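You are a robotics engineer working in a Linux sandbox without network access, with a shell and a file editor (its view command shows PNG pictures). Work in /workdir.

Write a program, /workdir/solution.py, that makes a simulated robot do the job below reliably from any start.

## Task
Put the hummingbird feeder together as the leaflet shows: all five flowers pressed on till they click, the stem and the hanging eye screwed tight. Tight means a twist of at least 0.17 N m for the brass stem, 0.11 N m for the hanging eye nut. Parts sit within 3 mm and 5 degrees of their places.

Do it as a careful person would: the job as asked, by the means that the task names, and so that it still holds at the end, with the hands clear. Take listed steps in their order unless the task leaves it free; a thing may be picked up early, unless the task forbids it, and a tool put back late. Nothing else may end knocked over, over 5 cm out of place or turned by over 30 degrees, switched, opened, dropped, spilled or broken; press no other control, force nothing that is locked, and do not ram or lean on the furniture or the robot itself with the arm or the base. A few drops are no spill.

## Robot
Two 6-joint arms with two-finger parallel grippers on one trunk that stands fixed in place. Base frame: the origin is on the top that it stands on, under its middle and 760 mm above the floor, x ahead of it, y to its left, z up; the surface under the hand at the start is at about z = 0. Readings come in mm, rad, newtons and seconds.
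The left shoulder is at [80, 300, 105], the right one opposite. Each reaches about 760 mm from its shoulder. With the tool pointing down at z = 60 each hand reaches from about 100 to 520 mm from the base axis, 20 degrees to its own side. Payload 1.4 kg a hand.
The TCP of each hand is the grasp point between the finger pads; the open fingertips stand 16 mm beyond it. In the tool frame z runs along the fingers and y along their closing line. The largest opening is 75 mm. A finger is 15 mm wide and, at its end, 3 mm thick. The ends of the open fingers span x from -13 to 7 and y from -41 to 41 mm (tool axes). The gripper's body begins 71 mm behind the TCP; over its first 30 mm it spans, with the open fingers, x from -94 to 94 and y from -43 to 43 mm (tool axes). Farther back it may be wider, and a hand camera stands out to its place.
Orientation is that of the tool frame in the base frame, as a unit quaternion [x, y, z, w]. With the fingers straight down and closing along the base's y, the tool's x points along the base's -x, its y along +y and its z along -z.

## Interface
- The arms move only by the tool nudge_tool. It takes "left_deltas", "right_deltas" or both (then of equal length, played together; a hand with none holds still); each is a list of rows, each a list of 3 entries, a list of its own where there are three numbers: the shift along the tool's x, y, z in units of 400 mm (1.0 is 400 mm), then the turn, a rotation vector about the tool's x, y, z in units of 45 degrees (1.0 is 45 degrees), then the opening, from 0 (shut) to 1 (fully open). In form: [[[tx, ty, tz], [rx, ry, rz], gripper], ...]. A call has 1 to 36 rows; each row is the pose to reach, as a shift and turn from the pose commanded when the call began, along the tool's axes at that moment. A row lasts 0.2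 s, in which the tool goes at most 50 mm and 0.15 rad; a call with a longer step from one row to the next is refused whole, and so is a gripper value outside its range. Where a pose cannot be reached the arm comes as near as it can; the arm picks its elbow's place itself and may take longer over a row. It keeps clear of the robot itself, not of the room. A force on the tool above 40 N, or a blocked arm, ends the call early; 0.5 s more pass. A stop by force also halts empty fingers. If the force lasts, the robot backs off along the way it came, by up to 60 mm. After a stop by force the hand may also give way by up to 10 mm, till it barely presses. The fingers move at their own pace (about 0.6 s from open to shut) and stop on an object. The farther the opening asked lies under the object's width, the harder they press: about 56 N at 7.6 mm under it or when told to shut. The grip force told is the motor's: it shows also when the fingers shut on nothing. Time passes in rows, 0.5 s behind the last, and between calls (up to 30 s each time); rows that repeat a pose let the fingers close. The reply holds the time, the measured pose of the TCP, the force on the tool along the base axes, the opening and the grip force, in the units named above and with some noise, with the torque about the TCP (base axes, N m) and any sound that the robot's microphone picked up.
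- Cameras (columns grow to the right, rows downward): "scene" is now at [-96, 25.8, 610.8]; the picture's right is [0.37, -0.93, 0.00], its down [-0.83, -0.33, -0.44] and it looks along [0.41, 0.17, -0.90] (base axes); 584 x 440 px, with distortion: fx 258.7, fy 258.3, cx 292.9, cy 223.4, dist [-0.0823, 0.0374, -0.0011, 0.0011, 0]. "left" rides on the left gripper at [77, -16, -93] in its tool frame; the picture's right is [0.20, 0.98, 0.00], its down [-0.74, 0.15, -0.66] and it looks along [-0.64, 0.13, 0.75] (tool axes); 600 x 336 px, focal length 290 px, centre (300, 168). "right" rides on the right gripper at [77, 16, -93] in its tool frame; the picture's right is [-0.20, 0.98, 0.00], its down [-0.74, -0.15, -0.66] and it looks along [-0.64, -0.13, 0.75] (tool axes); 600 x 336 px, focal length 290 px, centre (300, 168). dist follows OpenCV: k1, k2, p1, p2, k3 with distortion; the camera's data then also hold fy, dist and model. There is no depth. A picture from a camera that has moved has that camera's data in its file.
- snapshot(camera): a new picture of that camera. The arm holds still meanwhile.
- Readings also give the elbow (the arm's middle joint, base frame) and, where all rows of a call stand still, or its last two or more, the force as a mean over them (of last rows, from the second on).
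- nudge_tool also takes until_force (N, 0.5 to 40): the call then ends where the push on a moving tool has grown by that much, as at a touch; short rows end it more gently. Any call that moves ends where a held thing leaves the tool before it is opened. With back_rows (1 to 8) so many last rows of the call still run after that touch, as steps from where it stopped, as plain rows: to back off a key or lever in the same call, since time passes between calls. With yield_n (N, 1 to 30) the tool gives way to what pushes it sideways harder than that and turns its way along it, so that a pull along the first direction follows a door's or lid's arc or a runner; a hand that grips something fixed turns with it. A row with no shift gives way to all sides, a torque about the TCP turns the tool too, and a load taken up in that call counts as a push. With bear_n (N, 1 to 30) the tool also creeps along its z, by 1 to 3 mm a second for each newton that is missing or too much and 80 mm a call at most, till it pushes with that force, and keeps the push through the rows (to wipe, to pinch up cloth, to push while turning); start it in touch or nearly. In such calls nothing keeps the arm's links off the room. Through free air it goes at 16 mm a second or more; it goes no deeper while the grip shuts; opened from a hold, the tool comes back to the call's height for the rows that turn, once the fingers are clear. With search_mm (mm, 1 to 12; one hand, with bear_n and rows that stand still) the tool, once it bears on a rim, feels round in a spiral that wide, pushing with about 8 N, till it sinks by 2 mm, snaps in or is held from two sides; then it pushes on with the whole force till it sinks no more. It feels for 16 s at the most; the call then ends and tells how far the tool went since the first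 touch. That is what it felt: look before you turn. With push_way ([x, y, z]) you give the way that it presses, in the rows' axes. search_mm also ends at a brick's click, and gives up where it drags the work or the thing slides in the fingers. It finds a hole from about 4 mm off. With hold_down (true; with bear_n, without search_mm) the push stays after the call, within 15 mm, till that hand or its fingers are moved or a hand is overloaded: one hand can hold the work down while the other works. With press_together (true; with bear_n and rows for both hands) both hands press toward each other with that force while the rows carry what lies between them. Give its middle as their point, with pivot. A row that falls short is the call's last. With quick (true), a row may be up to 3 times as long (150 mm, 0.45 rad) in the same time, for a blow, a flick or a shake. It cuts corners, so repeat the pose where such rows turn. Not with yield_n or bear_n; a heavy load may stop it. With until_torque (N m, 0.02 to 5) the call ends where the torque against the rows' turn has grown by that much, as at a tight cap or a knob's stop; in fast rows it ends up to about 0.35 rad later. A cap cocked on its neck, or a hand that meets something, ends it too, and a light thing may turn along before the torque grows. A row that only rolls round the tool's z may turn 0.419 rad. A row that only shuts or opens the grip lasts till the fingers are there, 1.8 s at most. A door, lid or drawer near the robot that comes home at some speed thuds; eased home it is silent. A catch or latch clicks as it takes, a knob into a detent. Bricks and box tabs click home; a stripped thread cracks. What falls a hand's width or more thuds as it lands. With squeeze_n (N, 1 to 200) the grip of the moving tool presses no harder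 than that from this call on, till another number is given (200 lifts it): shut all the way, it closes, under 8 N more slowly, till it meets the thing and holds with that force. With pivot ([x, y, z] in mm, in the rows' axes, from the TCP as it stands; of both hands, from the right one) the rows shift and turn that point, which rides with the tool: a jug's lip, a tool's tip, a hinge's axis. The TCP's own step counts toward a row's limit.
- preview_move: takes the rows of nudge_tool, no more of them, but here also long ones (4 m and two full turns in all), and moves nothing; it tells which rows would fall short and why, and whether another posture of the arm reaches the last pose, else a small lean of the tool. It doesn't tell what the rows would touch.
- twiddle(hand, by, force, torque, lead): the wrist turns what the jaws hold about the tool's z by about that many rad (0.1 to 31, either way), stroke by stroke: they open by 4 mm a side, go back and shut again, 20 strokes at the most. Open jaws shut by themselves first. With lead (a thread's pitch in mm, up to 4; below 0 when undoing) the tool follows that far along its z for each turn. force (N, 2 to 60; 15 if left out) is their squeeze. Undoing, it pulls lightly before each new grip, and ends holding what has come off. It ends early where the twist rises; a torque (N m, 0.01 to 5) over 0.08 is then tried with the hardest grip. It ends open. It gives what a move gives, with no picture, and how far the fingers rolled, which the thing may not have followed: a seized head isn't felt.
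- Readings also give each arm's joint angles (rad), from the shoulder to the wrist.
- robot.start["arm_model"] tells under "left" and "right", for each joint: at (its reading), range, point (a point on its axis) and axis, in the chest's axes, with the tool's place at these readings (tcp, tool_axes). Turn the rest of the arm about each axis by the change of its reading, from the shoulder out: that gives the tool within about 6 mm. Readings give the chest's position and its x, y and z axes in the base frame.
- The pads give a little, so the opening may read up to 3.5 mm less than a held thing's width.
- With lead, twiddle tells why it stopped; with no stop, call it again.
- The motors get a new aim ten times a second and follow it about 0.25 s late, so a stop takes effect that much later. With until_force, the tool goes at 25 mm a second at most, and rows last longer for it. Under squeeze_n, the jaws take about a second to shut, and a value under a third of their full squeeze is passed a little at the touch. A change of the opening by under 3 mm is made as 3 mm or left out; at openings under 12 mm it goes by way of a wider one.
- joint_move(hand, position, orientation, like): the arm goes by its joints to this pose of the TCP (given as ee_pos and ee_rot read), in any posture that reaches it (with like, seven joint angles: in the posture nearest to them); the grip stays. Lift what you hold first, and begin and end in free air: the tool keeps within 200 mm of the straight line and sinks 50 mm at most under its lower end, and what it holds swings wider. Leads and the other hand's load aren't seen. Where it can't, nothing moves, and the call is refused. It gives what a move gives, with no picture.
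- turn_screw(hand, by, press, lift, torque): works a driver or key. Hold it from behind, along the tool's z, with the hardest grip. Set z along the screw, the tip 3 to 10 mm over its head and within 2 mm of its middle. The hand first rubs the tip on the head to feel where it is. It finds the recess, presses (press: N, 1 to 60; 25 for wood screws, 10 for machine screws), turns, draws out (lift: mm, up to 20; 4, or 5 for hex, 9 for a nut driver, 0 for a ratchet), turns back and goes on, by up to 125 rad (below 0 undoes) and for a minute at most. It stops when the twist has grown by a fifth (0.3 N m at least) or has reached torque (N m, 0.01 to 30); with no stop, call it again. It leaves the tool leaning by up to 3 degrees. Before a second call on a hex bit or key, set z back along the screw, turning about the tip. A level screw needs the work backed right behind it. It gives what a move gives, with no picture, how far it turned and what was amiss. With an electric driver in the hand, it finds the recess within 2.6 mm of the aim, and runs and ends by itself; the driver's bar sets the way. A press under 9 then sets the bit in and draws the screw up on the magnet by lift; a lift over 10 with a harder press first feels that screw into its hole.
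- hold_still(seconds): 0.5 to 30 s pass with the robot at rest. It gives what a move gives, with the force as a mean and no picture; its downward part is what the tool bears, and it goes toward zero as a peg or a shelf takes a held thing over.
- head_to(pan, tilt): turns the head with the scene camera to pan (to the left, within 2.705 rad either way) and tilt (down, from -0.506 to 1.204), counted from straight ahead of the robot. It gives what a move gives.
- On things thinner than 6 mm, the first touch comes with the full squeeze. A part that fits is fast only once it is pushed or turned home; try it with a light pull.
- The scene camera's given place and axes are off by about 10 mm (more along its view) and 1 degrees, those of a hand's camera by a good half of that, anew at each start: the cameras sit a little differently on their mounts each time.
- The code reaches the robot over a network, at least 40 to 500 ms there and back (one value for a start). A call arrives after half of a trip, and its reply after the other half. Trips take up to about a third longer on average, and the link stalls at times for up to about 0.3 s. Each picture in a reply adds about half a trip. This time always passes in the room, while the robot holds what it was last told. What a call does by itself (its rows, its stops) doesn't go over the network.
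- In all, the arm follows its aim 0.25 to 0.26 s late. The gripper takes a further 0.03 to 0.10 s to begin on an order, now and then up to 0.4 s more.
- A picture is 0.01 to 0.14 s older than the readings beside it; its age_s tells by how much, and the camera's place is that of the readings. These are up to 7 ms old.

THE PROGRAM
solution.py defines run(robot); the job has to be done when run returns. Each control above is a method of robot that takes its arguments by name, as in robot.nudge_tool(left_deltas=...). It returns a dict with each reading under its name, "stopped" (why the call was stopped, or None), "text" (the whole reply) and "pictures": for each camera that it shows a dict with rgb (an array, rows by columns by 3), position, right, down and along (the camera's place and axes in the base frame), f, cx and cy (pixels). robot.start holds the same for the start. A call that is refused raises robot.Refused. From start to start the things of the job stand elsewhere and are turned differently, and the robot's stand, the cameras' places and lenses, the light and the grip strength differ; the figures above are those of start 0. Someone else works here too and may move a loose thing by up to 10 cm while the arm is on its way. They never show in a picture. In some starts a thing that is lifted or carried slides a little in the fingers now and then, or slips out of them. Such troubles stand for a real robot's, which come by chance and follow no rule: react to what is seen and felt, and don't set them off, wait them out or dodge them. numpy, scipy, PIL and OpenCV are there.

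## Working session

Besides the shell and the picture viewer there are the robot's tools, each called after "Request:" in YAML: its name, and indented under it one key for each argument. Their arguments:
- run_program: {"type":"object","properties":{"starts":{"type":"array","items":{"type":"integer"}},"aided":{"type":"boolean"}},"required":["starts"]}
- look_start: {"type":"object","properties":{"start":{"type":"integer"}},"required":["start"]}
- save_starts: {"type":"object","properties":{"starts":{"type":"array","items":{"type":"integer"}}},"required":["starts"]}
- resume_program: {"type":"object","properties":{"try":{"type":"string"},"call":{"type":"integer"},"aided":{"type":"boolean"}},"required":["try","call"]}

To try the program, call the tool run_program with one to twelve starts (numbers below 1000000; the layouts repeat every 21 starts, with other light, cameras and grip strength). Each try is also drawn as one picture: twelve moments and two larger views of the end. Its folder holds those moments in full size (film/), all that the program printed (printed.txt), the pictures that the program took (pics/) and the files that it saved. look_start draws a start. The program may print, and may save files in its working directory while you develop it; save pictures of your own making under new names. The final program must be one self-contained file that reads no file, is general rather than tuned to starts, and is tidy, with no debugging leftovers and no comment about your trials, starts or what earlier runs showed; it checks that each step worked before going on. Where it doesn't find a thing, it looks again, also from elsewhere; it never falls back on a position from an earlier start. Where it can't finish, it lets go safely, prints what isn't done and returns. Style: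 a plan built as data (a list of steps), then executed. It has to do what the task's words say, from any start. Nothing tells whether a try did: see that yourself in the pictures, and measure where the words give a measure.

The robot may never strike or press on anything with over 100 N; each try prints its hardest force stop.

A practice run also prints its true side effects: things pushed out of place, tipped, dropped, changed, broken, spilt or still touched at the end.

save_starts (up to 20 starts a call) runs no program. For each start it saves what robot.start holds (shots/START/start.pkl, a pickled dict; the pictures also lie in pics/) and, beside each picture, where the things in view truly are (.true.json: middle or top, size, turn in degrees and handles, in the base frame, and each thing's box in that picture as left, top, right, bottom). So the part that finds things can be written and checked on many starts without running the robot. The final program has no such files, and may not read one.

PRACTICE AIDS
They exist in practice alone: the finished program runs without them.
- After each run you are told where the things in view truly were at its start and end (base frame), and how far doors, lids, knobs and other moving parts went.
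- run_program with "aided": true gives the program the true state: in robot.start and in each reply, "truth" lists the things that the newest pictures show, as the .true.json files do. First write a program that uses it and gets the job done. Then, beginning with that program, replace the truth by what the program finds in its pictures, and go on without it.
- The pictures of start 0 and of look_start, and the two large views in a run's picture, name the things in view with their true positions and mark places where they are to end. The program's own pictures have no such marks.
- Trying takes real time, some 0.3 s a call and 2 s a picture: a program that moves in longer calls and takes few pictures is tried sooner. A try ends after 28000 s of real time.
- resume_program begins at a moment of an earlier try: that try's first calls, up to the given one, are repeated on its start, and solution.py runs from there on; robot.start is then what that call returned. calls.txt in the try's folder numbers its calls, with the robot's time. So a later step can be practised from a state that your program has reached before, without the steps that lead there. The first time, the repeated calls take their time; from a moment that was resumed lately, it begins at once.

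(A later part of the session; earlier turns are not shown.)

```bash
cd /workdir; cat src/a_base.py src/b_arm.py
```

```text
"""Puts the hummingbird feeder together with the left arm, guided by its hand camera.

The arm first calibrates itself on the parts it sees. Each part is then found by its outline,
picked up, measured in the fingers against its seat in one picture, and set on, pressed or screwed.
"""
from collections import Counter
from dataclasses import dataclass, field
from functools import lru_cache
from itertools import groupby, product, takewhile

import cv2
import numpy as np
from scipy import ndimage as ndi
from scipy.spatial import ConvexHull
from scipy.spatial.transform import Rotation

# ---------------------------------------------------------------- geometry (mm, degrees)

UP = np.array([0.0, 0.0, 1.0])


def unit(v):
    v = np.asarray(v, float)
    return v / np.maximum(np.linalg.norm(v, axis=-1, keepdims=True), 1e-12)


def spin(axis, degrees):
    return cv2.Rodrigues(np.radians(degrees) * np.asarray(axis, float))[0]


def rotvec(matrix):
    return Rotation.from_matrix(matrix).as_rotvec()


def pose(rotation=np.eye(3), position=(0, 0, 0)):
    out = np.eye(4)
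    out[:3, :3], out[:3, 3] = rotation, position
    return out


def inverse(t):
    return pose(t[:3, :3].T, -t[:3, :3].T @ t[:3, 3])


def carry(t, points):
    return np.asarray(points, float) @ t[:3, :3].T + t[:3, 3]


def shifted(t, offset):
    return pose(t[:3, :3], t[:3, 3] + offset)


def turned(t, axis, degrees, about):
    r = spin(axis, degrees)
    return pose(r, about - r @ about) @ t


def angle_between(a, b):
    return np.arccos(np.clip((np.trace(a[:3, :3].T @ b[:3, :3]) - 1) / 2, -1, 1))


def between(a, b, share):
    w = rotvec(a[:3, :3].T @ b[:3, :3])
    return pose(a[:3, :3] @ spin(np.degrees(w), share), a[:3, 3] + share * (b[:3, 3] - a[:3, 3]))


def heading(degrees):
    return np.array([np.cos(np.radians(degrees)), np.sin(np.radians(degrees)), 0.0])


def bearing(v):
    return np.degrees(np.arctan2(v[1], v[0]))


def wrap(degrees):
    return (degrees + 180) % 360 - 180


def lean_of(t):
    return np.degrees(np.arccos(np.clip(t[2, 2], -1, 1)))


def righted(t, lean=0.0):
    """The motion about its own origin that leaves a thing with this lean."""
    axis = np.cross(t[:3, 2], UP) if abs(t[2, 2]) < 1 - 1e-9 else t[:3, 1]
    return turned(np.eye(4), unit(axis), lean_of(t) - lean, t[:3, 3])


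def hand_rotation(azimuth, tilt, lean=0.0):
    """Camera facing along the azimuth, fingers tilted forward from straight down."""
    down = np.diag([-1.0, 1.0, -1.0])
    return spin(UP, azimuth) @ spin([0, 1, 0], -tilt) @ spin([1, 0, 0], lean) @ down


def solve(residuals, x, scale, rounds=10):
    """Robust least squares; returns the solution and its residuals."""
    def cost(r):
        return np.log1p((r / scale) ** 2).sum()

    x = np.array(x, float)
    r = residuals(x)
    for _ in range(rounds):
        jac = np.stack([(residuals(x + 1e-4 * e) - r) / 1e-4 for e in np.eye(len(x))], 1)
        weighted = jac / (1 + (r / scale) ** 2)[:, None]
        step = np.linalg.solve(weighted.T @ jac + 1e-9 * np.eye(len(x)), weighted.T @ r)
        for share in (1, 0.4, 0.1):
            trial = residuals(x - share * step)
            if cost(trial) < cost(r):
                break
        else:
            break
        gain = cost(r) - cost(trial)
        x, r = x - share * step, trial
        if gain < 1e-4 * cost(r):
            break
    return x, r


# ---------------------------------------------------------------- the arm

JOINTS = [0, 1, 3, 4, 5, 6]
FRICTION_LAG = np.array([5, 8, 9, 6.5, 6, 7.5]) * 1e-3
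STIFFNESS = np.array([80, 80, 80, 10, 10, 10])
SHAKE = (2.4, -2.2, 2, -1.8, 1.6, -1.4, 1.3, -1.2, 1.1, -1, 0.9, -0.8, 0.7, -0.5, 0)
SHAKE_WAY = np.array([1, 1, -1, 1, 1, 1])
FULL_OPENING = 75.0
TIP = 14.6
CAMERA_MOUNT = pose(Rotation.from_matrix(np.array(
    [[0.2028, 0.9792, 0], [-0.7383, 0.153, -0.6569], [-0.6433, 0.133, 0.754]]).T).as_matrix(),
    [77.4, -15.9, -92.6])
FOCAL, CENTRE = 290.2, np.array([299.5, 167.5])

# What calibration finds: offsets of joints 2 to 6, the base's height, the camera's shift and turn, the base's tilt.
OFFSETS, HEIGHT, CAMERA, TILT = slice(0, 5), 5, slice(6, 12), slice(12, 14)
USUAL_ERROR = np.array([1.0, 0, 0, 0, 0, 0, 0, 0, 0, 0, 0, 0, -0.1, -1.15])
ERROR_SPREAD = np.array([0.8, 1.5, 3, 3, 3, 5, 4, 4, 7, 0.6, 0.6, 0.6, 0.15, 0.25])
JOINT_PLAY = np.radians([0.15, 0.05, 0.05, 0.1, 0.18, 0.1])


class Trouble(Exception):
    """A step did not go as it should."""


class Camera:
    def __init__(self, tool, error):
        e = error[CAMERA]
        self.pose = tool @ CAMERA_MOUNT @ pose(spin(e[3:6], 1), e[:3])
        self.position = self.pose[:3, 3]

    def local(self, points):
        return (np.asarray(points, float) - self.position) @ self.pose[:3, :3]

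    def project(self, points):
        p = self.local(points)
        return CENTRE + FOCAL * p[..., :2] / np.maximum(p[..., 2:], 1.0)

    def rays(self, pixels):
        p = (np.asarray(pixels, float) - CENTRE) / FOCAL
        return np.concatenate([p, np.ones_like(p[..., :1])], -1) @ self.pose[:3, :3].T

    def at_height(self, pixels, z):
        rays = self.rays(pixels)
        reach = (z - self.position[2]) / np.minimum(rays[..., 2], -1e-3)
        return self.position + rays * reach[..., None]


class Arm:
    """The left arm, moved by true poses: its calibration stands between them and the motors."""

    def __init__(self, robot):
        self.robot, self.reply = robot, robot.start
        model = robot.start["arm_model"]["left"]
        chest = np.array(robot.start["chest position"])
        self.rest = np.array(model["at"])[JOINTS]
        self.limits = np.array(model["range"])[JOINTS]
        self.points = np.array(model["point"])[JOINTS] + chest
        self.axes = unit(np.array(model["axis"])[JOINTS])
        self.home = pose(Rotation.from_matrix(np.array(model["tool_axes"]).T).as_matrix(),
                         np.array(model["tcp"]) + chest)
        self.error = USUAL_ERROR
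        self.opening, self.clicked = FULL_OPENING, False
        self.anchor()

    def forward(self, q, jacobian=False):
        t, points, axes = np.eye(4), [], []
        for point, axis, angle in zip(self.points, self.axes, np.degrees(q - self.rest)):
            points.append(carry(t, point))
            axes.append(t[:3, :3] @ axis)
            r = spin(axis, angle)
            t = t @ pose(r, point - r @ point)
        t = t @ self.home
        if jacobian:
            return t, np.vstack([np.cross(axes, t[:3, 3] - points).T, 200 * np.array(axes).T])
        return t

    def offsets(self, error):
        return np.radians(np.r_[0, error[OFFSETS]])

    def stand(self, error):
        """The motion that takes the arm's base to where it truly is."""
        return shifted(turned(np.eye(4), np.r_[error[TILT], 0], 1, self.points[0]), error[HEIGHT] * UP)

    def joints_for(self, target, near=None):
        """Joint readings at which the tool truly has this pose, or None if out of reach."""
        target = inverse(self.stand(self.error)) @ target
        if near is None:
            q = self.rest.copy()
            q[0] = -np.radians(self.outward(target[:3, 3]))
        else:
            q = near + self.offsets(self.error)
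        for _ in range(40):
            t, jac = self.forward(q, True)
            miss = np.r_[target[:3, 3] - t[:3, 3], 200 * rotvec(target[:3, :3] @ t[:3, :3].T)]
            if np.abs(miss).max() < 0.01:
                q = q - self.offsets(self.error)
                return q if self.leeway(q) > 0.03 else None
            step = np.linalg.solve(jac.T @ jac + 25 * np.eye(6), jac.T @ miss)
            q = q + step * min(1, 0.4 / np.abs(step).max())
        return None

    def leeway(self, q):
        return min((q - self.limits[:, 0]).min(), (self.limits[:, 1] - q).min())

    def outward(self, point):
        return bearing(np.asarray(point)[:2] - self.points[0, :2])

    def joints(self):
        return np.array(self.reply["left_joint angles"])[JOINTS]

    def read_pose(self):
        return pose(self.forward(self.joints())[:3, :3], self.reply["left_ee_pos"])

    def correct(self, read, q, error=None):
        error = self.error if error is None else error
        return self.stand(error) @ self.forward(q + self.offsets(error)) @ inverse(self.forward(q)) @ read

    def pose_at(self, q):
        return self.stand(self.error) @ self.forward(q + self.offsets(self.error))

    def where(self):
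        return self.correct(self.read_pose(), self.joints())

    def width(self):
        return self.reply["left_opening"]

    def twist(self):
        """The clockwise twist in N m: the mean of the reading and of what the wrist's lag tells."""
        return (self.reply["left_moment"][2] + STIFFNESS[5] * (self.joints()[5] - self.aim[5])) / 2

    def anchor(self):
        """Takes the place where the arm rests for the place it is told to be."""
        self.command, self.lead, self.push = self.read_pose(), np.zeros(6), 0.0
        self.aim = self.joints()
        for _ in range(2):
            t, jac = self.forward(self.aim, True)
            self.aim = self.aim + np.linalg.pinv(jac) @ np.r_[self.command[:3, 3] - t[:3, 3], 0, 0, 0]

    def send(self, rows, **options):
        self.reply = self.robot.nudge_tool(left_deltas=rows, **options)
        self.clicked |= "snap" in self.reply["text"]

    def play(self, postures, **options):
        """Sends joint postures as rows of tool poses. Tells whether a stop that was asked for came."""
        poses = [self.command]
        for goal in map(self.forward, postures):
            last = poses[-1]
            count = int(max(np.linalg.norm(goal[:3, 3] - last[:3, 3]) / 45, angle_between(last, goal) / 0.14)) + 1
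            poses += [between(last, goal, i / count) for i in range(1, count)] + [goal]
        for first in range(1, len(poses), 36):
            batch = poses[first:first + 36]
            steps = [inverse(self.command) @ t for t in batch]
            rows = [[(s[:3, 3] / 400).tolist(), (rotvec(s[:3, :3]) / (np.pi / 4)).tolist(),
                     float(self.opening / FULL_OPENING)] for s in steps]
            self.send(rows, **options)
            if self.reply["stopped"]:
                self.anchor()
                if "until_torque" in options and "torque" in self.reply["stopped"]:
                    return True
                raise Trouble(self.reply["stopped"])
            self.command = batch[-1]
        return False

    def track(self, waypoints, step=30.0, start=None):
        """Joint postures along straight lines through true poses, or None if out of reach."""
        q, postures = self.aim if start is None else start, []
        here = self.pose_at(q)
        for goal in waypoints:
            far = np.linalg.norm(goal[:3, 3] - here[:3, 3])
            count = int(max(far / step, angle_between(here, goal) / min(0.135, step / 120))) + 1
            for i in range(count):
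                q = self.joints_for(between(here, goal, (i + 1) / count), q)
                if q is None:
                    return None
                postures.append(q)
            here = goal
        return postures + [q]

    def follow(self, postures, push=0.0, settle=False, **options):
        """Goes through postures, each joint led by its friction, and comes to push down with so many N.

        Settling shakes the friction off at the end.
        """
        rows = []
        for q in postures + postures[-1:] * (2 + int(abs(push - self.push) / 3) - len(postures)):
            self.lead = np.clip(self.lead + (q - self.aim) / 1e-3, -1, 1)
            self.aim, self.push = q, self.push + np.clip(push - self.push, -3, 3)
            rows.append(q + self.lead * FRICTION_LAG - self.push * self.forward(q, True)[1][2] / 1000 / STIFFNESS)
        if settle:
            rows += [self.aim + a * SHAKE_WAY * FRICTION_LAG for a in SHAKE]
        stopped = self.play(rows, **options)
        if settle:
            self.anchor()
        return stopped

    def move(self, *waypoints, step=30.0, **options):
        postures = self.track(waypoints, step)
        if postures is None:
            raise Trouble("a pose is out of reach")
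        return self.follow(postures, **options)

    def home_in(self, goal):
        """Creeps till the readings show the tool right over or at the goal. Gives the pose that was aimed at."""
        aimed = goal
        for _ in range(4):
            self.move(aimed, step=2)
            miss = (goal - self.where())[:3, 3] * [1, 1, 0]
            if np.linalg.norm(miss) < 0.45:
                break
            aimed = shifted(aimed, 0.8 * miss)
        return aimed

    def press(self, newtons):
        self.follow([self.aim], newtons)

    def grip(self, opening, **options):
        self.opening = min(opening, FULL_OPENING)
        row = [[0, 0, 0], [0, 0, 0], float(self.opening / FULL_OPENING)]
        self.send([row] * 3, **options)
        return self.width()

    def look(self):
        picture = self.robot.snapshot(camera="left")["pictures"]["left"]
        axes = np.array([picture["right"], picture["down"], picture["along"]]).T
        camera = pose(Rotation.from_matrix(axes).as_matrix(), picture["position"])
        return View(self, picture["rgb"], camera @ inverse(CAMERA_MOUNT))
```

```bash
cd /workdir; cat src/c_vision.py src/d_calib.py src/e_shapes.py
```

```text
# ---------------------------------------------------------------- pictures

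# One finger in the tool frame, y counted from its pad: the edges that the camera sees, and its bulk.
FINGER = np.array([[6.18, 3.12, 14.61], [6.53, 7.57, -11.75], [7.0, 23.16, -50],
                   [6.18, 0, 14.61], [-5.92, 0, 14.61], [-47.68, 2.52, -31]])
FINGER_EDGES = ((0, 1, 8, 1), (1, 2, 10, 1), (3, 4, 3, -1), (4, 5, 14, -1))
FINGER_KNEE = [[6.5, 7.6, -11.8], [6.5, 0, -11.8], [-30, 1.4, -11.8], [-30, 7.6, -11.8]]
FINGER_BULK = (np.array([[6.2, 3.1, TIP], [6.2, 0, TIP], [-5.9, 0, TIP], [-5.9, 3.1, TIP]] + FINGER_KNEE),
               np.array(FINGER_KNEE + [[7, 31, -69], [7, 0, -69], [-82, 3, -69], [-82, 20, -69]]))
PALM = np.array([[x, y, z] for x in (-94, 10) for y in (-45, 45) for z in (-68, -100)])
SIZE = (336, 600)


def sample(image, pixels):
    p = np.asarray(pixels, np.float32)
    values = ndi.map_coordinates(image, [p[..., 1].ravel(), p[..., 0].ravel()], order=1, mode="nearest")
    return values.reshape(p.shape[:-1])


def nearest(image, pixels):
    cols, rows = np.moveaxis(np.clip(np.rint(pixels), 0, [SIZE[1] - 1, SIZE[0] - 1]).astype(int), -1, 0)
    return image[rows, cols]


def covered(mask, pixels):
    return nearest(mask, pixels) > 0


def blur(image, sigma):
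    return cv2.GaussianBlur(image.astype(np.float32), (0, 0), sigma)


def circle(radius, count=32):
    return radius * np.array([heading(a) for a in np.arange(count) * 360 / count])


def paint(pieces, camera, mask=None):
    """The pixels covered by convex pieces."""
    mask = np.zeros(SIZE, np.uint8) if mask is None else mask
    for piece in pieces:
        corners = np.clip(camera.project(piece), -3000, 3000)
        cv2.fillConvexPoly(mask, cv2.convexHull(np.rint(corners * 16).astype(np.int32)), 1, shift=4)
    return mask


def hand_pieces(width):
    return [(piece + [0, width / 2, 0]) * [1, side, 1] for piece in FINGER_BULK for side in (1, -1)] + [PALM]


def find_edges(image, pixels, normals, reach):
    """Where the image rises most steeply along each normal, and how steeply."""
    t = np.arange(-reach - 1, reach + 1.01, 0.5)
    v = sample(image, pixels[:, None] + normals[:, None] * t[None, :, None])
    g = v[:, 2:] - v[:, :-2]
    g, t = 0.25 * g[:, :-2] + 0.5 * g[:, 1:-1] + 0.25 * g[:, 2:], t[2:-2]
    k, i = np.clip(g.argmax(1), 1, len(t) - 2), np.arange(len(pixels))
    a, b, c = g[i, k - 1], g[i, k], g[i, k + 1]
    at = t[k] + 0.5 * np.clip(0.5 * (a - c) / np.minimum(a - 2 * b + c, -1e-9), -0.5, 0.5)
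    return pixels + normals * at[:, None], b * ((b >= a) & (b >= c))


class View:
    """A hand picture with the readings it was taken at. The grey fingers give its white balance."""

    def __init__(self, arm, rgb, read):
        self.arm, self.rgb, self.read = arm, rgb, read
        self.q, self.width = arm.joints(), arm.width()
        self.develop()

    def develop(self):
        hand = paint(hand_pieces(self.width), Camera(np.eye(4), self.arm.error))
        self.hidden = cv2.dilate(hand, np.ones((5, 5), np.uint8)) > 0
        grey = np.median(self.rgb[cv2.erode(hand, np.ones((25, 25), np.uint8)) > 0], axis=0) + 4
        r, g, b = np.moveaxis(blur(self.rgb, 0.6) * (grey.mean() / grey).astype(np.float32), 2, 0)
        self.ratio = {"red": np.log((r + 8) / (g + 8)), "yellow": np.log((g + 8) / (b + 8))}
        self.tint = {colour: 0.9 * np.tanh(ratio / 0.9) for colour, ratio in self.ratio.items()}
        self.channels = r, g, b
        self.mask = {"red": (self.ratio["red"] > 0.55) & (self.ratio["yellow"] < 0.35),
                     "yellow": self.ratio["yellow"] > 0.55}
        self.solid = {colour: ndi.binary_fill_holes(ndi.binary_closing(mask, iterations=2) | mask)
                      for colour, mask in self.mask.items()}

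    def tool(self, error=None):
        return self.arm.correct(self.read, self.q, error)

    def camera(self, error=None):
        return Camera(self.tool(error), self.arm.error if error is None else error)

    def sees(self, pixels):
        inside = (np.abs(pixels - CENTRE) < CENTRE - 2).all(-1)
        return inside & ~covered(self.hidden, pixels)


def round_spots(view, image, within, z, radius, ring):
    """Level round spots at height z that are brighter than all round them: centres and contrasts."""
    camera = view.camera()
    bump = blur(image, 1.3) - blur(image, 4.0)
    rows, cols = np.nonzero((bump == ndi.maximum_filter(bump, 5)) & (bump > 0.03) & within)
    centres = camera.at_height(np.c_[cols, rows], z)
    centres = centres[np.linalg.norm(centres - camera.position, axis=1) < 450]
    grid = np.c_[np.mgrid[-1:1.01:0.125, -1:1.01:0.125].reshape(2, -1).T * ring, np.zeros(289)]
    grid = grid[np.linalg.norm(grid, axis=1) < ring]
    core, contrast = np.linalg.norm(grid, axis=1) < 0.6 * radius, np.zeros(0)
    for _ in range(4 if len(centres) else 0):
        inner = sample(image, camera.project(centres[:, None] + grid))
        outer = sample(image, camera.project(centres[:, None] + circle(ring, 16)))
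        level, peak = np.median(outer, axis=1), inner[:, core].mean(1)
        w = np.clip((inner - level[:, None]) / np.maximum(peak - level, 1e-3)[:, None] - 0.3, 0, 0.5) + 1e-9
        centres = centres + w @ grid / w.sum(1)[:, None]
        contrast = peak - np.sort(outer, axis=1)[:, -2]
    keep = []
    for i in np.argsort(-contrast):
        apart = all(np.linalg.norm(centres[i] - centres[j]) > ring for j in keep)
        if apart and view.sees(camera.project(centres[i] + circle(radius, 8))).all():
            keep.append(i)
    return centres[keep], contrast[keep]


# ---------------------------------------------------------------- marks on the parts

TRAY_FLOOR = 4.0
EYE_Z = 14.5
SPIGOT_Z, SPIGOT_RING = 20.5, 51.0


def flower_eyes(view, z):
    """Centres of orange discs at height z that have yellow petals all round."""
    yellow = view.mask["yellow"]
    centres, contrast = round_spots(view, view.ratio["red"], view.solid["yellow"], z, 4.4, 7.5)
    centres = centres[contrast > 0.2]
    petals = view.camera().project(centres[:, None] + circle(11, 16))
    seen = view.sees(petals)
    return centres[(covered(yellow, petals) & seen).sum(1) > 0.85 * seen.sum(1)]


def dark_dots(view, z):
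    """Centres and contrasts of dark dots on red at height z, such as the spigots' bores."""
    dark = -np.log(blur(view.rgb[..., 0], 0.5) + 20)
    dots, contrast = round_spots(view, dark, ndi.binary_erosion(view.solid["red"], iterations=2), z, 2.2, 3.9)
    return dots[contrast > 0.06], contrast[contrast > 0.06]


def spigot_dots(view, z, slack):
    """The dark dots at height z that make the cover's ring of five."""
    dots, contrast = dark_dots(view, z)
    best, found = 0, np.zeros((0, 3))
    for a in dots:
        for b in dots:
            for apart in (72, 144):
                chord = np.linalg.norm(b - a)
                if abs(chord / (2 * SPIGOT_RING * np.sin(np.radians(apart / 2))) - 1) > slack / 40:
                    continue
                centre = (a + b) / 2 + np.cross(UP, b - a) / 2 / np.tan(np.radians(apart / 2))
                ring = centre + np.array([spin(UP, 72 * k) @ (a - centre) for k in range(5)])
                gaps = np.linalg.norm(ring[:, None] - dots, axis=2)
                hit = gaps.min(1) < slack
                on_red = covered(view.solid["red"], view.camera().project(centre + circle(35, 12))).mean()
                score = (np.minimum(contrast[gaps.argmin(1)], 0.3) + 0.3 - 0.1 * gaps.min(1) / slack)[hit].sum()
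                if hit.sum() >= 3 and on_red > 0.5 and score > best:
                    best, found = score, dots[gaps.argmin(1)[hit]]
    return found


# ---------------------------------------------------------------- calibration

def finger_outline(width, camera):
    """Points on the open fingers' outline in the tool frame, their pixels and outward normals."""
    points, ways = [], []
    for side in (1, -1):
        corners = (FINGER + [0, width / 2, 0]) * [1, side, 1]
        for a, b, count, sense in FINGER_EDGES:
            share = (np.arange(count) + 0.8) / (count + 0.6)
            points.append(corners[a] + share[:, None] * (corners[b] - corners[a]))
            ways.append(np.tile((corners[b] - corners[a]) * side * sense, (count, 1)))
    points = np.concatenate(points)
    pixels = camera.project(points)
    along = unit(camera.project(points + 1e-3 * np.concatenate(ways)) - pixels)
    return points, pixels, np.c_[along[:, 1], -along[:, 0]]


def finger_misfit(edges, error):
    miss = Camera(np.eye(4), error).project(edges[:, :3]) - edges[:, 3:5]
    return (miss * edges[:, 5:]).sum(1) * min(1, np.sqrt(40 / len(edges)))


def fit_mount(views):
    """Finds the camera's place on the hand from the fingers. Returns it and the edges used."""
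    images = [np.log(blur(v.rgb[..., 0], 0.6) + 25) for v in views]
    soft = [blur(image, 1.5) for image in images[:4]]
    grid = np.mgrid[-14:14.1, -14:14.1].reshape(2, -1).T
    best, error = -np.inf, None
    for depth in range(-24, 25, 4):
        trial = USUAL_ERROR.copy()
        trial[CAMERA][2] = depth
        camera, total = Camera(np.eye(4), trial), 0
        for view, image in zip(views, soft):
            points, pixels, normals = finger_outline(view.width, camera)
            moved = pixels - grid[:, None] * FOCAL / camera.local(points)[None, :, 2:]
            rise = sample(image, moved + 2 * normals) - sample(image, moved - 2 * normals)
            total = total + np.clip(rise, -0.1, 0.25).sum(1)
        if total.max() > best:
            trial[CAMERA][:2] = grid[total.argmax()]
            best, error = total.max(), trial
    for reach in (6, 4, 2, 2):
        found = []
        for view, image in zip(views, images):
            points, pixels, normals = finger_outline(view.width, Camera(np.eye(4), error))
            pixels, rise = find_edges(image, pixels, normals, reach)
            found.append(np.c_[points, pixels, normals][rise > 0.04])
        edges = np.concatenate(found)
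        error, _ = solve(lambda e: np.r_[finger_misfit(edges, e), 0.3 * (e - USUAL_ERROR) / ERROR_SPREAD], error, 0.5, 5)
    return error, edges


def group(points, gate):
    """Labels points so that those of one height within the gate of a group's middle share a label."""
    labels, middles = np.zeros(len(points), int), []
    for i, p in enumerate(points):
        gaps = [np.linalg.norm((p - m) * [1, 1, 100]) for m in middles]
        if not gaps or min(gaps) > gate:
            labels[i] = len(middles)
            middles.append(p)
        else:
            labels[i] = np.argmin(gaps)
            middles[labels[i]] = points[:i + 1][labels[:i + 1] == labels[i]].mean(0)
    return labels, np.array(middles)


def whitening(view, points, noise):
    """Weights for a view's pixel errors that allow for the play in the arm's joints."""
    camera, tcp = view.camera(), view.tool()[:3, 3]
    _, jac = view.arm.forward(view.q, True)
    moves = [camera.project(points + play * (j[:3] + np.cross(j[3:] / 200, points - tcp))) - camera.project(points)
             for j, play in zip(jac.T, JOINT_PLAY)]
    moves = np.reshape(moves, (6, -1))
    values, vectors = np.linalg.eigh(moves.T @ moves + noise ** 2 * np.eye(2 * len(points)))
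    return vectors / np.sqrt(values) @ vectors.T


def calibrate(arm, views):
    """Finds the errors with which flower eyes and spigot dots stay put from view to view.

    Returns how many sightings agree with that.
    """
    arm.error, edges = fit_mount(views)
    count = len(arm.error)
    for gate, noise in ((22, 1.5), (8, 0.3), (4, 0.1)):
        seen = []
        for view in views:
            view.develop()
            points = np.r_[flower_eyes(view, TRAY_FLOOR + EYE_Z), spigot_dots(view, SPIGOT_Z, min(gate, 7))]
            if len(points):
                seen.append((view, points, view.camera().project(points), whitening(view, points, noise)))
        if len(seen) < 3:
            return 0
        labels, marks = group(np.concatenate([s[1] for s in seen]), gate)
        labels = np.split(labels, np.cumsum([len(s[1]) for s in seen])[:-1])
        pairs = {(a, b) for own in labels for a in own for b in own if a < b and min(marks[[a, b], 2]) > SPIGOT_Z - 1}
        a, b = np.array(sorted(pairs), int).reshape(-1, 2).T
        chords = 2 * SPIGOT_RING * np.sin(np.radians(np.where(np.linalg.norm(marks[a] - marks[b], axis=1) < 78, 36, 72)))

        def residuals(x):
            error, places = x[:count], np.c_[x[count:].reshape(-1, 2), marks[:, 2]]
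            misses = [weights @ (view.camera(error).project(places[own]) - pixels).ravel()
                      for (view, _, pixels, weights), own in zip(seen, labels)]
            return np.r_[np.concatenate(misses), (np.linalg.norm(places[a] - places[b], axis=1) - chords) / noise,
                         finger_misfit(edges, error) / 0.25, (error - USUAL_ERROR) / ERROR_SPREAD]

        x, r = solve(residuals, np.r_[arm.error, marks[:, :2].ravel()], 4.0, 8)
        arm.error, labels = x[:count], np.concatenate(labels)
    return ((np.abs(r[:2 * len(labels)]).reshape(-1, 2).max(1) < 3.5) & (np.bincount(labels)[labels] > 1)).sum()


# ---------------------------------------------------------------- the parts' shapes

def lathe(*rings):
    """A convex turned piece from (height, radius) pairs."""
    return np.concatenate([circle(r, 72 if r > 40 else 24) + h * UP for h, r in rings])


def hoop(height, radius, wire):
    """An upright ring in the plane y = 0, as short convex pieces."""
    ball = np.r_[circle(wire, 8), circle(wire, 8)[:, [0, 2, 1]], circle(wire, 8)[:, [2, 0, 1]]]
    nodes = circle(radius, 12)[:, [0, 2, 1]] + height * UP
    return [np.r_[ball + a, ball + b] for a, b in zip(nodes, np.roll(nodes, 1, 0))]


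@dataclass
class Shape:
    """Layers of one colour each, the foremost first, the angle at which it repeats, and its round marks.

    A layer without a colour only hides what is behind it.
    """
    layers: list
    period: float = 0.0
    marks: dict = field(default_factory=dict)

    def pieces(self, t=np.eye(4)):
        return [carry(t, piece) for _, pieces in self.layers for piece in pieces]


SHAPES = {
    "basin": Shape([("yellow", [lathe((38.6, 3.9), (68.5, 3.9), (69, 3.4))]),
                    ("red", [lathe((4.5, 11.85), (36.5, 11.85))])]),
    "cover": Shape([("red", [lathe((0, 79.2), (8.1, 79.2), (11.5, 76.3)), lathe((11, 14.3), (30, 14.3))])],
                   72, {"dot": circle(SPIGOT_RING, 5) + SPIGOT_Z * UP}),
    "flower": Shape([("yellow", [lathe((0, 10.5), (14, 10.5))]
                      + [lathe((13.2, 6.75), (16.5, 6.75)) + p for p in circle(9.95, 6)])],
                    60, {"eye": EYE_Z * UP[None]}),
    "stem": Shape([("yellow", [lathe((0, 12.5), (14.2, 12.5), (19.6, 5.6)), lathe((19, 4.95), (52, 4.95)),
                               lathe((51.6, 4.95), (56.3, 11), (59.5, 11)),
                               lathe((59, 2.85), (97.3, 2.85), (97.6, 2.5))])]),
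    "cup": Shape([("red", [lathe((0, 17.75), (6.1, 21.6), (7.5, 22.6), (24.2, 22.8)), lathe((20, 7.5), (27.5, 7.5))])]),
    "nut": Shape([("yellow", [lathe((0, 12.1), (11.1, 12.1), (16, 3))] + hoop(27, 11.1, 1.95))], 180),
}


# ---------------------------------------------------------------- fitting shapes to pictures

def outline(view, camera, shape, t, screens=()):
    """For each layer: its colour, the visible points of its outline and their inward normals."""
    front, layers = paint(screens, camera), []
    for colour, pieces in shape.layers:
        pieces = [carry(t, piece) for piece in pieces]
        points, normals = [], []
        for piece in pieces:
            pixels = camera.project(piece)
            hull = cv2.convexHull(pixels.astype(np.float32), returnPoints=False)[:, 0]
            hull = np.r_[hull, hull[0]]
            sides = np.diff(pixels[hull], axis=0)
            length = np.r_[0, np.cumsum(np.linalg.norm(sides, axis=1))]
            at = np.arange(0.5, length[-1], max(2.0, length[-1] / 160))
            points.append(np.stack([np.interp(at, length, piece[hull, i]) for i in range(3)], 1))
            normals.append(unit(sides[np.searchsorted(length, at) - 1, ::-1]) * [-1, 1])
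        points, normals = np.concatenate(points), np.concatenate(normals)
        pixels = camera.project(points)
        keep = ~covered(front, pixels + 2 * normals) & view.sees(pixels - normals) & view.sees(pixels + normals)
        front = paint(pieces, camera, front)
        keep &= ~covered(front, pixels - 2 * normals)
        layers.append((colour, points[keep], normals[keep]))
    return [layer for layer in layers if layer[0]]


def colour_edges(view, colour, pixels, normals, reach):
    """Where the colour sets in along each normal, and whether it does so clearly."""
    t = np.arange(-reach - 3, reach + 3.01, 0.5)
    line = pixels[:, None] + normals[:, None] * t[None, :, None]
    rgb, tint = np.stack([sample(channel, line) for channel in view.channels], -1), sample(view.tint[colour], line)
    rise = tint[:, 7:-1] - tint[:, 1:-7]
    best = (np.linalg.norm(rgb[:, 5:-3] - rgb[:, 3:-5], axis=2) * np.clip(rise / 0.45, 0, 1) ** 2).argmax(1)
    i, k = np.arange(len(pixels)), np.clip(best, 2, rise.shape[1] - 3)
    around = rgb[i[:, None], k[:, None] + np.arange(9)]
    steps = np.einsum("ntc,nc->nt", np.diff(around, axis=1), unit(around[:, -1] - around[:, 0]))
    weight = np.maximum(steps, 0) ** 3 + 1e-9
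    at = t[k] + weight @ np.arange(0.25, 4, 0.5) / weight.sum(1)
    return pixels + normals * at[:, None], (np.abs(best - k) < 2) & (rise[i, k] > 0.1) & (tint[i, k + 7] > 0.3)


def slide(views, shape, guess, reach, ways=np.eye(3)[:2], screens=()):
    """Shifts a shape to where its colours are most plainly inside its outline; gives that and a score."""
    steps = np.linspace(-reach, reach, 2 * int(min(reach / 1.3, 12)) + 1)
    grid = np.stack(np.meshgrid(steps, steps), -1).reshape(-1, 2) @ ways
    score = -1e-3 * np.linalg.norm(grid, axis=1)
    for view in views:
        camera = view.camera()
        for colour, points, normals in outline(view, camera, shape, guess, screens):
            pixels = camera.project(points[::2] + grid[:, None])
            inner, outer = (nearest(view.tint[colour], pixels + gap * normals[::2]) for gap in (2, -2))
            score = score + (np.clip(inner - outer, -0.1, 0.3) - 0.1).sum(1)
    return shifted(guess, grid[score.argmax()]), score.max()


def sight_marks(view, shape, t, screens):
    """The shape's marks that are in sight, as (sort, index, pixel), and its turn that matches them."""
    camera, seen, turn = view.camera(), [], 0.0
    front = paint(screens, camera)
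    for sort, marks in shape.marks.items() if lean_of(t) < 20 else ():
        z = carry(t, marks)[:, 2].mean()
        pixels = camera.project(dark_dots(view, z)[0] if sort == "dot" else flower_eyes(view, z))
        for pixel in pixels[~covered(front, pixels)]:
            eye, ray = carry(inverse(t), camera.position), camera.rays(pixel) @ t[:3, :3]
            place = eye + ray * (marks[0, 2] - eye[2]) / ray[2]
            if abs(np.linalg.norm(place[:2]) - np.linalg.norm(marks[0, :2])) < 4:
                seen.append((sort, place, pixel))
    if seen and "dot" in shape.marks:
        phases = np.array([5 * bearing(place) for _, place, _ in seen])
        turn = wrap(phases[(np.abs(wrap(phases - phases[:, None])) < 25).sum(1).argmax()]) / 5
    gaps = [np.linalg.norm(shape.marks[sort] - spin(UP, -turn) @ place, axis=1) for sort, place, _ in seen]
    return [(sort, gap.argmin(), pixel) for (sort, _, pixel), gap in zip(seen, gaps) if gap.min() < 5], turn


@dataclass
class Fit:
    """A pose, the share of the outline that has an edge there, and the marks seen as (sort, index)."""
    pose: np.ndarray
    support: float = 0.0
    marks: tuple = ()


def fit(view, shape, t, spread, pivot=np.zeros(3), axes=np.eye(3), screens=()):
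    """Moves a shape till its outline lies on the view's colour edges and its marks on those seen.

    The spread tells how far its pivot may be off along and about the axes (0: not at all).
    """
    spread, camera, marks = np.array(spread, float), view.camera(), []
    free, pivot = np.nonzero(spread)[0], carry(t, pivot)

    def placed(x):
        full = np.zeros(6)
        full[free] = x
        return shifted(turned(t, axes @ full[3:], 1, pivot), axes @ full[:3])

    def residuals(x):
        miss = camera.project(carry(placed(x), found[:, :3])) - found[:, 3:5]
        return np.r_[(miss * found[:, 5:]).sum(1), x / spread[free]]

    x = np.zeros(len(free))
    for stage, reach in enumerate((4, 3, 2, 2)):
        if stage == 2:
            marks, turn = sight_marks(view, shape, placed(x), screens)
            t = t @ pose(spin(UP, turn))
        found, total = [], 0
        for colour, points, normals in outline(view, camera, shape, placed(x), screens):
            edges, good = colour_edges(view, colour, camera.project(points), normals, reach)
            found.append(np.c_[carry(inverse(placed(x)), points), edges, normals][good])
            total += len(points)
        count = sum(map(len, found))
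        if count < 12:
            return Fit(t)
        found = np.concatenate(found + [[np.r_[shape.marks[sort][index], pixel, way] for way in np.eye(2)] * 12
                                        for sort, index, pixel in marks])
        x, r = solve(residuals, x, 0.3 * reach, 5)
    return Fit(placed(x), (np.abs(r[:count]) < 1.2).sum() / total, tuple(mark[:2] for mark in marks))
```

```bash
cd /workdir; cat src/f_find.py src/g_motion.py
```

```text
# ---------------------------------------------------------------- finding the parts

@dataclass
class Kind:
    """A part: the colour, height and radius of its bulk, the leans it can rest at, and how it is held.

    A hold is a height on the part and its width there; a second one is for the part upside down.
    """
    count: int
    colour: str
    core: float
    radius: float
    leans: tuple
    holds: tuple
    squeeze: float


KINDS = {
    "basin": Kind(1, "red", core=14, radius=11.5, leans=(0,), holds=((27, 23.4),), squeeze=30),
    "cover": Kind(1, "red", core=8, radius=79, leans=(0,), holds=((22, 28.6),), squeeze=30),
    "flower": Kind(5, "yellow", core=10, radius=13, leans=(0, 66, 180), holds=((15.3, 31), (3, 20.5)), squeeze=30),
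    "stem": Kind(1, "yellow", core=8, radius=11, leans=(0, 92), holds=((57.5, 21),), squeeze=200),
    "cup": Kind(1, "red", core=14, radius=20, leans=(0, 90, 180), holds=((19, 44.8), (12, 44.8)), squeeze=15),
    "nut": Kind(1, "yellow", core=7, radius=11, leans=(0, 90), holds=((9, 22.8),), squeeze=30),
}
ZONE = np.stack(np.meshgrid(np.arange(20, 500, 2.0), np.arange(-260, 560, 2.0), [0.0], indexing="ij"), -1)[:, :, 0]
PLAIN = 0.5


@dataclass(eq=False)
class Thing:
    """A part at a pose. Its work counts the presses or degrees that went into making it fast."""
    kind: str
    pose: np.ndarray
    upturned: bool = False
    fast: bool = False
    work: float = 0.0

    def points(self):
        return carry(self.pose, cloud(self.kind))

    def pieces(self, frame=np.eye(4)):
        return SHAPES[self.kind].pieces(frame @ self.pose)

    def top(self):
        return self.points()[:, 2].max()

    def core(self):
        return carry(self.pose, KINDS[self.kind].core * UP)

    def grip(self):
        return carry(self.pose, KINDS[self.kind].holds[self.upturned][0] * UP)

    def width(self):
        return KINDS[self.kind].holds[self.upturned][1]


def lying(t):
    return 20 < lean_of(t) < 160


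def faces(piece):
    return np.unique(ConvexHull(piece).equations.round(4), axis=0)


def outside(planes, points):
    """How far points lie outside a convex piece, at least."""
    return (points @ planes[:, :3].T + planes[:, 3]).max(-1)


@lru_cache
def cloud(kind):
    """Points that fill a part."""
    points = [circle(74, 96) + 28 * UP] if kind == "basin" else []
    for piece in SHAPES[kind].pieces():
        steps = [np.linspace(a, b, int((b - a) / 5) + 3) for a, b in zip(piece.min(0), piece.max(0))]
        grid = np.stack(np.meshgrid(*steps), -1).reshape(-1, 3)
        points += [piece, grid[outside(faces(piece), grid) < 0.01]]
    return np.concatenate(points)


def foot(kind, t):
    """The height of a part's lowest point."""
    return carry(t, cloud(kind))[:, 2].min()


@lru_cache
def rests(kind, lean):
    """The poses in which a part rests on the table with this lean, its core over the origin."""
    period, poses = SHAPES[kind].period, []
    for roll in np.arange(4) * period / 4 if period else [0]:
        t = pose(spin([0, 1, 0], lean) @ spin(UP, roll))
        t = shifted(t, -Thing(kind, t).core() * [1, 1, 0] - foot(kind, t) * UP)
        poses += [pose(spin(UP, turn)) @ t for turn in (range(0, 360, 5) if 0 < lean < 180 else [0])]
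    return np.array(poses)


def lumps(views, colour, z):
    """Middles and radii of the places at height z that have the colour from wherever they are seen."""
    cells, hits, misses = ZONE + z * UP, 0, 0
    for view in views:
        camera = view.camera()
        pixels = camera.project(cells)
        seen = view.sees(pixels) & (np.linalg.norm(cells - camera.position, axis=-1) < 480)
        hits = hits + (seen & covered(view.solid[colour], pixels))
        misses = misses + (seen & ~covered(view.solid["red"] | view.solid["yellow"], pixels))
    depth = blur(2 * ndi.distance_transform_edt(ndi.binary_fill_holes((hits >= 2) & (hits > 1.4 * misses))), 0.8)
    peaks = (depth == ndi.maximum_filter(depth, 13)) & (depth > 3)
    return list(zip(cells[peaks], depth[peaks]))


def facing(views, point, count=4):
    """The nearest views that show a point."""
    showing = [v for v in views if v.sees(v.camera().project(point + circle(12, 6))).all()]
    return sorted(showing, key=lambda v: np.linalg.norm(v.camera().position - point))[:count]


def guesses(views, kind, place):
    """For each way to rest, the pose near a place that best matches the views, with its score."""
    points = cloud(kind)[np.random.default_rng(0).permutation(len(cloud(kind)))[:100]]
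    offsets = np.r_[np.zeros((1, 3)), circle(2.5, 6), circle(5, 12)]
    images = [(np.minimum(view.tint[KINDS[kind].colour], 0.55), view.camera()) for view in views]
    for lean in KINDS[kind].leans:
        poses = pose(position=place) @ rests(kind, lean)
        spots = points @ poses[:, :3, :3].transpose(0, 2, 1) + poses[:, None, :3, 3]
        tint = np.array([sum(nearest(image, camera.project(spots + offset)) for image, camera in images)
                         for offset in offsets]).sum(2)
        likely, axis = [], 2 if 0 < lean < 180 else 0
        for t in poses[np.argsort(-tint.max(0))]:
            if len(likely) < 6 and all(t[:3, axis] @ other[:3, axis] < 0.975 for other in likely):
                likely.append(t)
        t, score = max((slide(views, SHAPES[kind], t, 8 + KINDS[kind].radius / 6) for t in likely), key=lambda s: s[1])
        yield score, kind, t


def refine(view, kind, t, reach):
    """Fits a part that rests at a known height, within a reach of where it is thought to be."""
    shape = SHAPES[kind]
    t, _ = slide([view], shape, t, reach)
    spread = [5, 5, 0, 0, 0, 20 if shape.period or lying(t) else 0]
    return fit(view, shape, t, spread, KINDS[kind].core * UP)


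def locate(views, kind, t):
    """Fits a part in each view and takes its place from where the lines of sight meet."""
    fits = sorted(((refine(view, kind, t, 4), view) for view in views), key=lambda pair: -pair[0].support)
    best, matrix, vector = fits[0][0], np.zeros((3, 3)), np.zeros(3)
    for found, view in fits:
        core = Thing(kind, found.pose).core()
        sight = core - view.camera().position
        weight = found.support ** 4 / (sight @ sight) * (1.001 * np.eye(3) - np.outer(unit(sight), unit(sight)))
        matrix, vector = matrix + weight, vector + weight @ core
    if not fits[1][0].support:
        return Fit(t)
    t = shifted(best.pose, np.linalg.solve(matrix, vector) - Thing(kind, best.pose).core())
    return Fit(t, (best.support + fits[1][0].support) / 2)


def find(views, wanted, known=(), floors=(3,)):
    """Parts that rest at about one of the floors' heights, at most as many of each kind as wanted."""
    fits = []
    for colour, floor in product(("red", "yellow"), floors):
        for middle, radius in lumps(views, colour, floor + 11):
            near = facing(views, middle)
            kinds = [k for k in +wanted if KINDS[k].colour == colour and 0.3 < radius / KINDS[k].radius < 2]
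            found = [g for k in kinds if len(near) > 1 for g in guesses(near, k, middle - 11 * UP) if g[0] > 0]
            for _, kind, t in sorted(found, key=lambda g: -g[0])[:3]:
                fits.append((kind, locate(near, kind, t), floor))
    things = []
    for kind, found, floor in sorted(fits, key=lambda f: 0.1 * (lean_of(f[1].pose) > 160) - f[1].support):
        thing = Thing(kind, found.pose, upturned=bool(lean_of(found.pose) > 160))
        apart = all(np.linalg.norm(t.points() - thing.core(), axis=1).min() > 7 for t in [*known, *things])
        level = -12 < foot(kind, found.pose) - floor < 12
        if found.support > PLAIN and apart and level and census(things)[kind] < wanted[kind]:
            things.append(thing)
    return things


def census(things):
    return Counter(thing.kind for thing in things)


def presence(view, thing, others):
    """Whether a part's colour fills its place; None if too much of that place is hidden."""
    colour, camera = KINDS[thing.kind].colour, view.camera()
    screens = [piece for other in others if KINDS[other.kind].colour == colour or other.top() > thing.top() + 5
               for piece in other.pieces()]
    own = paint(thing.pieces(), camera) > 0
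    free = own & (paint(screens, camera) == 0) & ~view.hidden
    pixels = camera.project(thing.points())
    if free.sum() * (np.abs(pixels - CENTRE) < CENTRE).all(1).mean() <= 0.3 * own.sum():
        return None
    return bool(view.solid[colour][free].mean() > 0.5)


# ---------------------------------------------------------------- moving among the parts

BODY = np.array([[x, y, z] for x in (-94, 94) for y in (-45, 45) for z in (-71, -180)])
TRAY_HALF, TRAY_RIM, TALLEST_LOOSE = 110.0, 16.0, 104.0
MARGIN, BITE, SLACK = 14.0, 6.0, 14.0
SHOULDER, ELBOW = np.eye(6)[1:3]
LIFTS = (0, 0.05, 0.1, 0.17, 0.26, 0.38, 0.5, 0.65, 0.8)
LEVERS = np.array([380, 380, 330, 300, 300, 280])
CLEAR_PIXEL = np.array([300.0, 90.0])


def holding(point, azimuth, tilt):
    """The tool pose with a point between the pads, near their ends."""
    r = hand_rotation(azimuth, tilt)
    return pose(r, point - (TIP - BITE) * r[:, 2])


def azimuth_of(tool):
    return bearing(tool[:3, 1]) - 90


def paced(corners):
    """Postures along a path through joint space that sets out and arrives slowly."""
    length, marks = np.r_[0, np.cumsum(np.abs(np.diff(corners, axis=0) * LEVERS).max(1) + 1e-6)], [0]
    while marks[-1] < length[-1]:
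        marks.append(marks[-1] + min(36, 8 + 0.7 * marks[-1], 4 + 0.4 * (length[-1] - marks[-1])))
    return list(np.stack([np.interp(marks[1:], length, column) for column in np.transpose(corners)], 1))


class Gauge:
    """Tells how much room the hand and its load have at a tool pose."""

    def __init__(self, things, width, load=None):
        pieces = hand_pieces(width) + [BODY] + ([load.points()] if load else [])
        self.hulls, self.corners = [faces(piece) for piece in pieces], np.concatenate(pieces)
        self.points = np.concatenate([np.zeros((0, 3))] + [thing.points() for thing in things])

    def gap(self, tool):
        local = carry(inverse(tool), self.points)
        local = local[np.linalg.norm(local, axis=1) < 220]
        return min(outside(planes, local).min(initial=100) for planes in self.hulls)

    def room(self, tool, floor):
        above = carry(tool, self.corners)[:, 2].min() - floor
        return min(above, self.gap(tool))

    def fits(self, tool, gap):
        """Whether the fingers are clear of the table, the body of the tray's rim, and all of the things."""
        tips = carry(tool, self.corners[:8])[:, 2].min()
        return tips > 0 and carry(tool, BODY)[:, 2].min() > TRAY_RIM + 3 and self.gap(tool) > gap


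class Bench:
    """The arm among the things it knows of. The held part's pose is in the tool frame.

    While in doubt, it takes it that things may be anywhere.
    """

    def __init__(self, robot):
        self.arm = Arm(robot)
        self.loose, self.feeder, self.held, self.tray = [], [], None, None
        self.in_doubt, self.setbacks = True, 0

    def gauge(self):
        width = self.held.width() if self.held else max(self.arm.width(), self.arm.opening)
        return Gauge(self.loose + self.feeder, width, self.held)

    def floor(self):
        """The height above which there is nothing but what the arm knows of."""
        return TALLEST_LOOSE if self.in_doubt else TRAY_RIM

    def skyline(self):
        """The height that the hand keeps above on its way, since the feeder may be moved at any time."""
        return max([self.floor()] + [thing.top() for thing in self.feeder])

    def reaches(self, *tools, leeway=0.07):
        postures = (self.arm.joints_for(tool) if self.in_bounds(tool) else None for tool in tools)
        return all(q is not None and self.arm.leeway(q) > leeway for q in postures)

    def in_bounds(self, tool):
        """Whether the hand is clear of the trunk, of what stands at the left and of the leaflet behind the tray."""
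        x, y, z = carry(tool, BODY).T
        before_leaflet = self.tray is None or (x - 0.6 * z).max() < self.tray[0] + TRAY_HALF + 10
        return before_leaflet and y.max() < 600 and np.linalg.norm(carry(tool, [0, 0, -70])[:2]) > 95

    def travel(self, goal, floor=None, settle=False):
        """Goes to a pose or a posture, lifting the arm at the shoulder or elbow as far as the things need it."""
        start, end = self.arm.aim, goal if goal.ndim == 1 else self.arm.joints_for(goal)
        if end is None:
            raise Trouble("a pose is out of reach")
        gauge, floor = self.gauge(), floor or self.skyline()

        def clear(a, b, height, need):
            return all(gauge.room(self.arm.pose_at(q), height) > need for q in paced([a, b])[::-1])

        def lifted(q):
            need = min(MARGIN, gauge.room(self.arm.pose_at(q), TRAY_RIM)) - 3
            high = [(lift, q - lift * SHOULDER) for lift in LIFTS] + [(0.5 + lift, q - lift * ELBOW) for lift in LIFTS]
            return [(cost, up) for cost, up in high
                    if clear(up, up, floor, MARGIN) and self.arm.leeway(up) > 0 and clear(q, up, TRAY_RIM, need)]

        for (_, up), (_, over) in sorted(product(lifted(start), lifted(end)), key=lambda p: p[0][0] + p[1][0]):
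            if clear(over, up, floor, MARGIN):
                self.arm.follow(paced([start, up, over, end]), settle=settle)
                return
        raise Trouble("there is no free way")

    def rise(self, height):
        """Goes straight up by so much, or as far as the arm can."""
        here = self.arm.pose_at(self.arm.aim)
        for share in (1, 0.8, 0.6, 0.4, 0.2):
            postures = self.arm.track([shifted(here, share * height * UP)], 9)
            if postures:
                self.arm.follow(postures)
                return

    def look_at(self, point, azimuth, tilt, distance, berth=MARGIN):
        """Takes a picture of a point from the free pose that is nearest to the wanted one."""
        self.arm.opening = FULL_OPENING
        gauge = self.gauge()
        changes = product((0, 25, 50, 80, 120), (0, 20, -20, 45, -45, 75, -75, 110, -110), (0, 10, -10, 20, 32))
        for farther, turn, more in sorted(changes, key=lambda c: 0.6 * c[0] + abs(c[1]) + 2 * abs(c[2])):
            r = hand_rotation(azimuth + turn, tilt + more)
            camera = Camera(pose(r), self.arm.error)
            tool = pose(r, point - camera.position - (distance + farther) * unit(camera.rays(CLEAR_PIXEL)))
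            if gauge.room(tool, self.floor()) > MARGIN + 2 and gauge.gap(tool) > berth and self.reaches(tool):
                self.travel(tool)
                return self.arm.look()
        raise Trouble("there is no free view")

    def grasps(self, thing, tilts):
        """Tool poses at which the open hand fits round a loose part, the handiest first.

        After a setback another side is tried first.
        """
        point, period = thing.grip(), SHAPES[thing.kind].period
        gauge = Gauge([t for t in self.loose + self.feeder if t is not thing], thing.width() + SLACK)
        handy = self.arm.outward(point) + (0, 0, 55, -55)[self.setbacks % 4]
        if lying(thing.pose):
            options = [(0, bearing(thing.pose[:3, 2]) + turn) for turn in (0, 180)]
        else:
            options = [(80 * bool(period and turn % period), bearing(thing.pose[:3, 0]) + turn)
                       for turn in range(0, 360, 12)]
        options.sort(key=lambda o: o[0] + abs(wrap(o[1] - handy)))
        for gap, tilt, (_, azimuth) in product((5, 1.5), tilts, options):
            tool = holding(point, azimuth, tilt)
            above = shifted(tool, self.headroom(thing, tool) * UP)
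            if gauge.fits(tool, gap) and gauge.fits(shifted(tool, 15 * UP), gap) and self.reaches(tool, above):
                yield tool

    def headroom(self, thing, tool):
        """How far the hand has to rise for its fingertips to pass over a thing."""
        return thing.top() + TIP + 8 - tool[2, 3]

    def close_on(self, thing):
        if abs(self.arm.grip(0, squeeze_n=KINDS[thing.kind].squeeze) - thing.width()) > 4:
            raise Trouble(f"the fingers did not get the {thing.kind}")

    def pick(self, thing, tool):
        """Takes a last look at a loose part, grips it with the tool's pose corrected, and lifts it."""
        planned = thing.grip()
        view = self.look_at(thing.points().mean(0), azimuth_of(tool), 10, 170)
        found = refine(view, thing.kind, thing.pose, 14)
        if found.support < PLAIN:
            raise Trouble(f"the {thing.kind} is not where it was")
        turn = wrap(bearing(found.pose[:3, 2]) - bearing(thing.pose[:3, 2])) * lying(thing.pose)
        thing.pose = found.pose
        tool = shifted(turned(tool, UP, turn, planned), thing.grip() - planned)
        self.arm.opening = thing.width() + SLACK
        self.travel(shifted(tool, self.headroom(thing, tool) * UP), TRAY_RIM)
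        self.arm.move(shifted(tool, 8 * UP), step=9)
        self.arm.move(tool, step=4)
        if self.arm.where()[2, 3] > tool[2, 3] + 4.5:
            raise Trouble(f"the fingers do not get down beside the {thing.kind}")
        self.close_on(thing)
        held = Thing(thing.kind, inverse(self.arm.where()) @ thing.pose, thing.upturned)
        square = unit(held.pose[:3, 2] * [1, 0, 1])
        held.pose = turned(held.pose, np.cross(held.pose[:3, 2], square), np.degrees(1), held.grip())
        held.pose = shifted(held.pose, -held.grip() * [0, 1, 0])
        self.held, self.arm.clicked = held, False
        self.loose.remove(thing)
        self.rise(32)

    def sight_held(self, view):
        """Measures how the part sits in the fingers."""
        tool, shape = view.tool(), SHAPES[self.held.kind]
        t, _ = slide([view], shape, tool @ self.held.pose, 7, view.camera().pose[:3, :2].T)
        across = unit(np.cross(tool[:3, 1], t[:3, 2]))
        axes = np.array([across, np.cross(t[:3, 2], across), t[:3, 2]]).T
        pivot = carry(inverse(self.held.pose), self.held.grip())
        found = fit(view, shape, t, [2, 1, 2, 0.3, 1.5, 15 * bool(shape.period)], pivot, axes)
        if found.support < 0.35:
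            raise Trouble(f"the {self.held.kind} is not seen in the fingers")
        self.held.pose = inverse(tool) @ found.pose

    def carrying(self, place, azimuth, lean=0.0):
        """The tool pose that has the held part upright, or leaning, with its foot at a place."""
        tool = pose(hand_rotation(azimuth, 0))
        tool = righted(tool @ self.held.pose, lean) @ tool
        return shifted(tool, place - (tool @ self.held.pose)[:3, 3])

    def let_go(self, thing):
        """Opens the fingers round a thing and rises clear of it."""
        self.arm.press(0)
        self.arm.grip(self.arm.width() + SLACK)
        self.held = None
        self.rise(self.headroom(thing, self.arm.where()))
```

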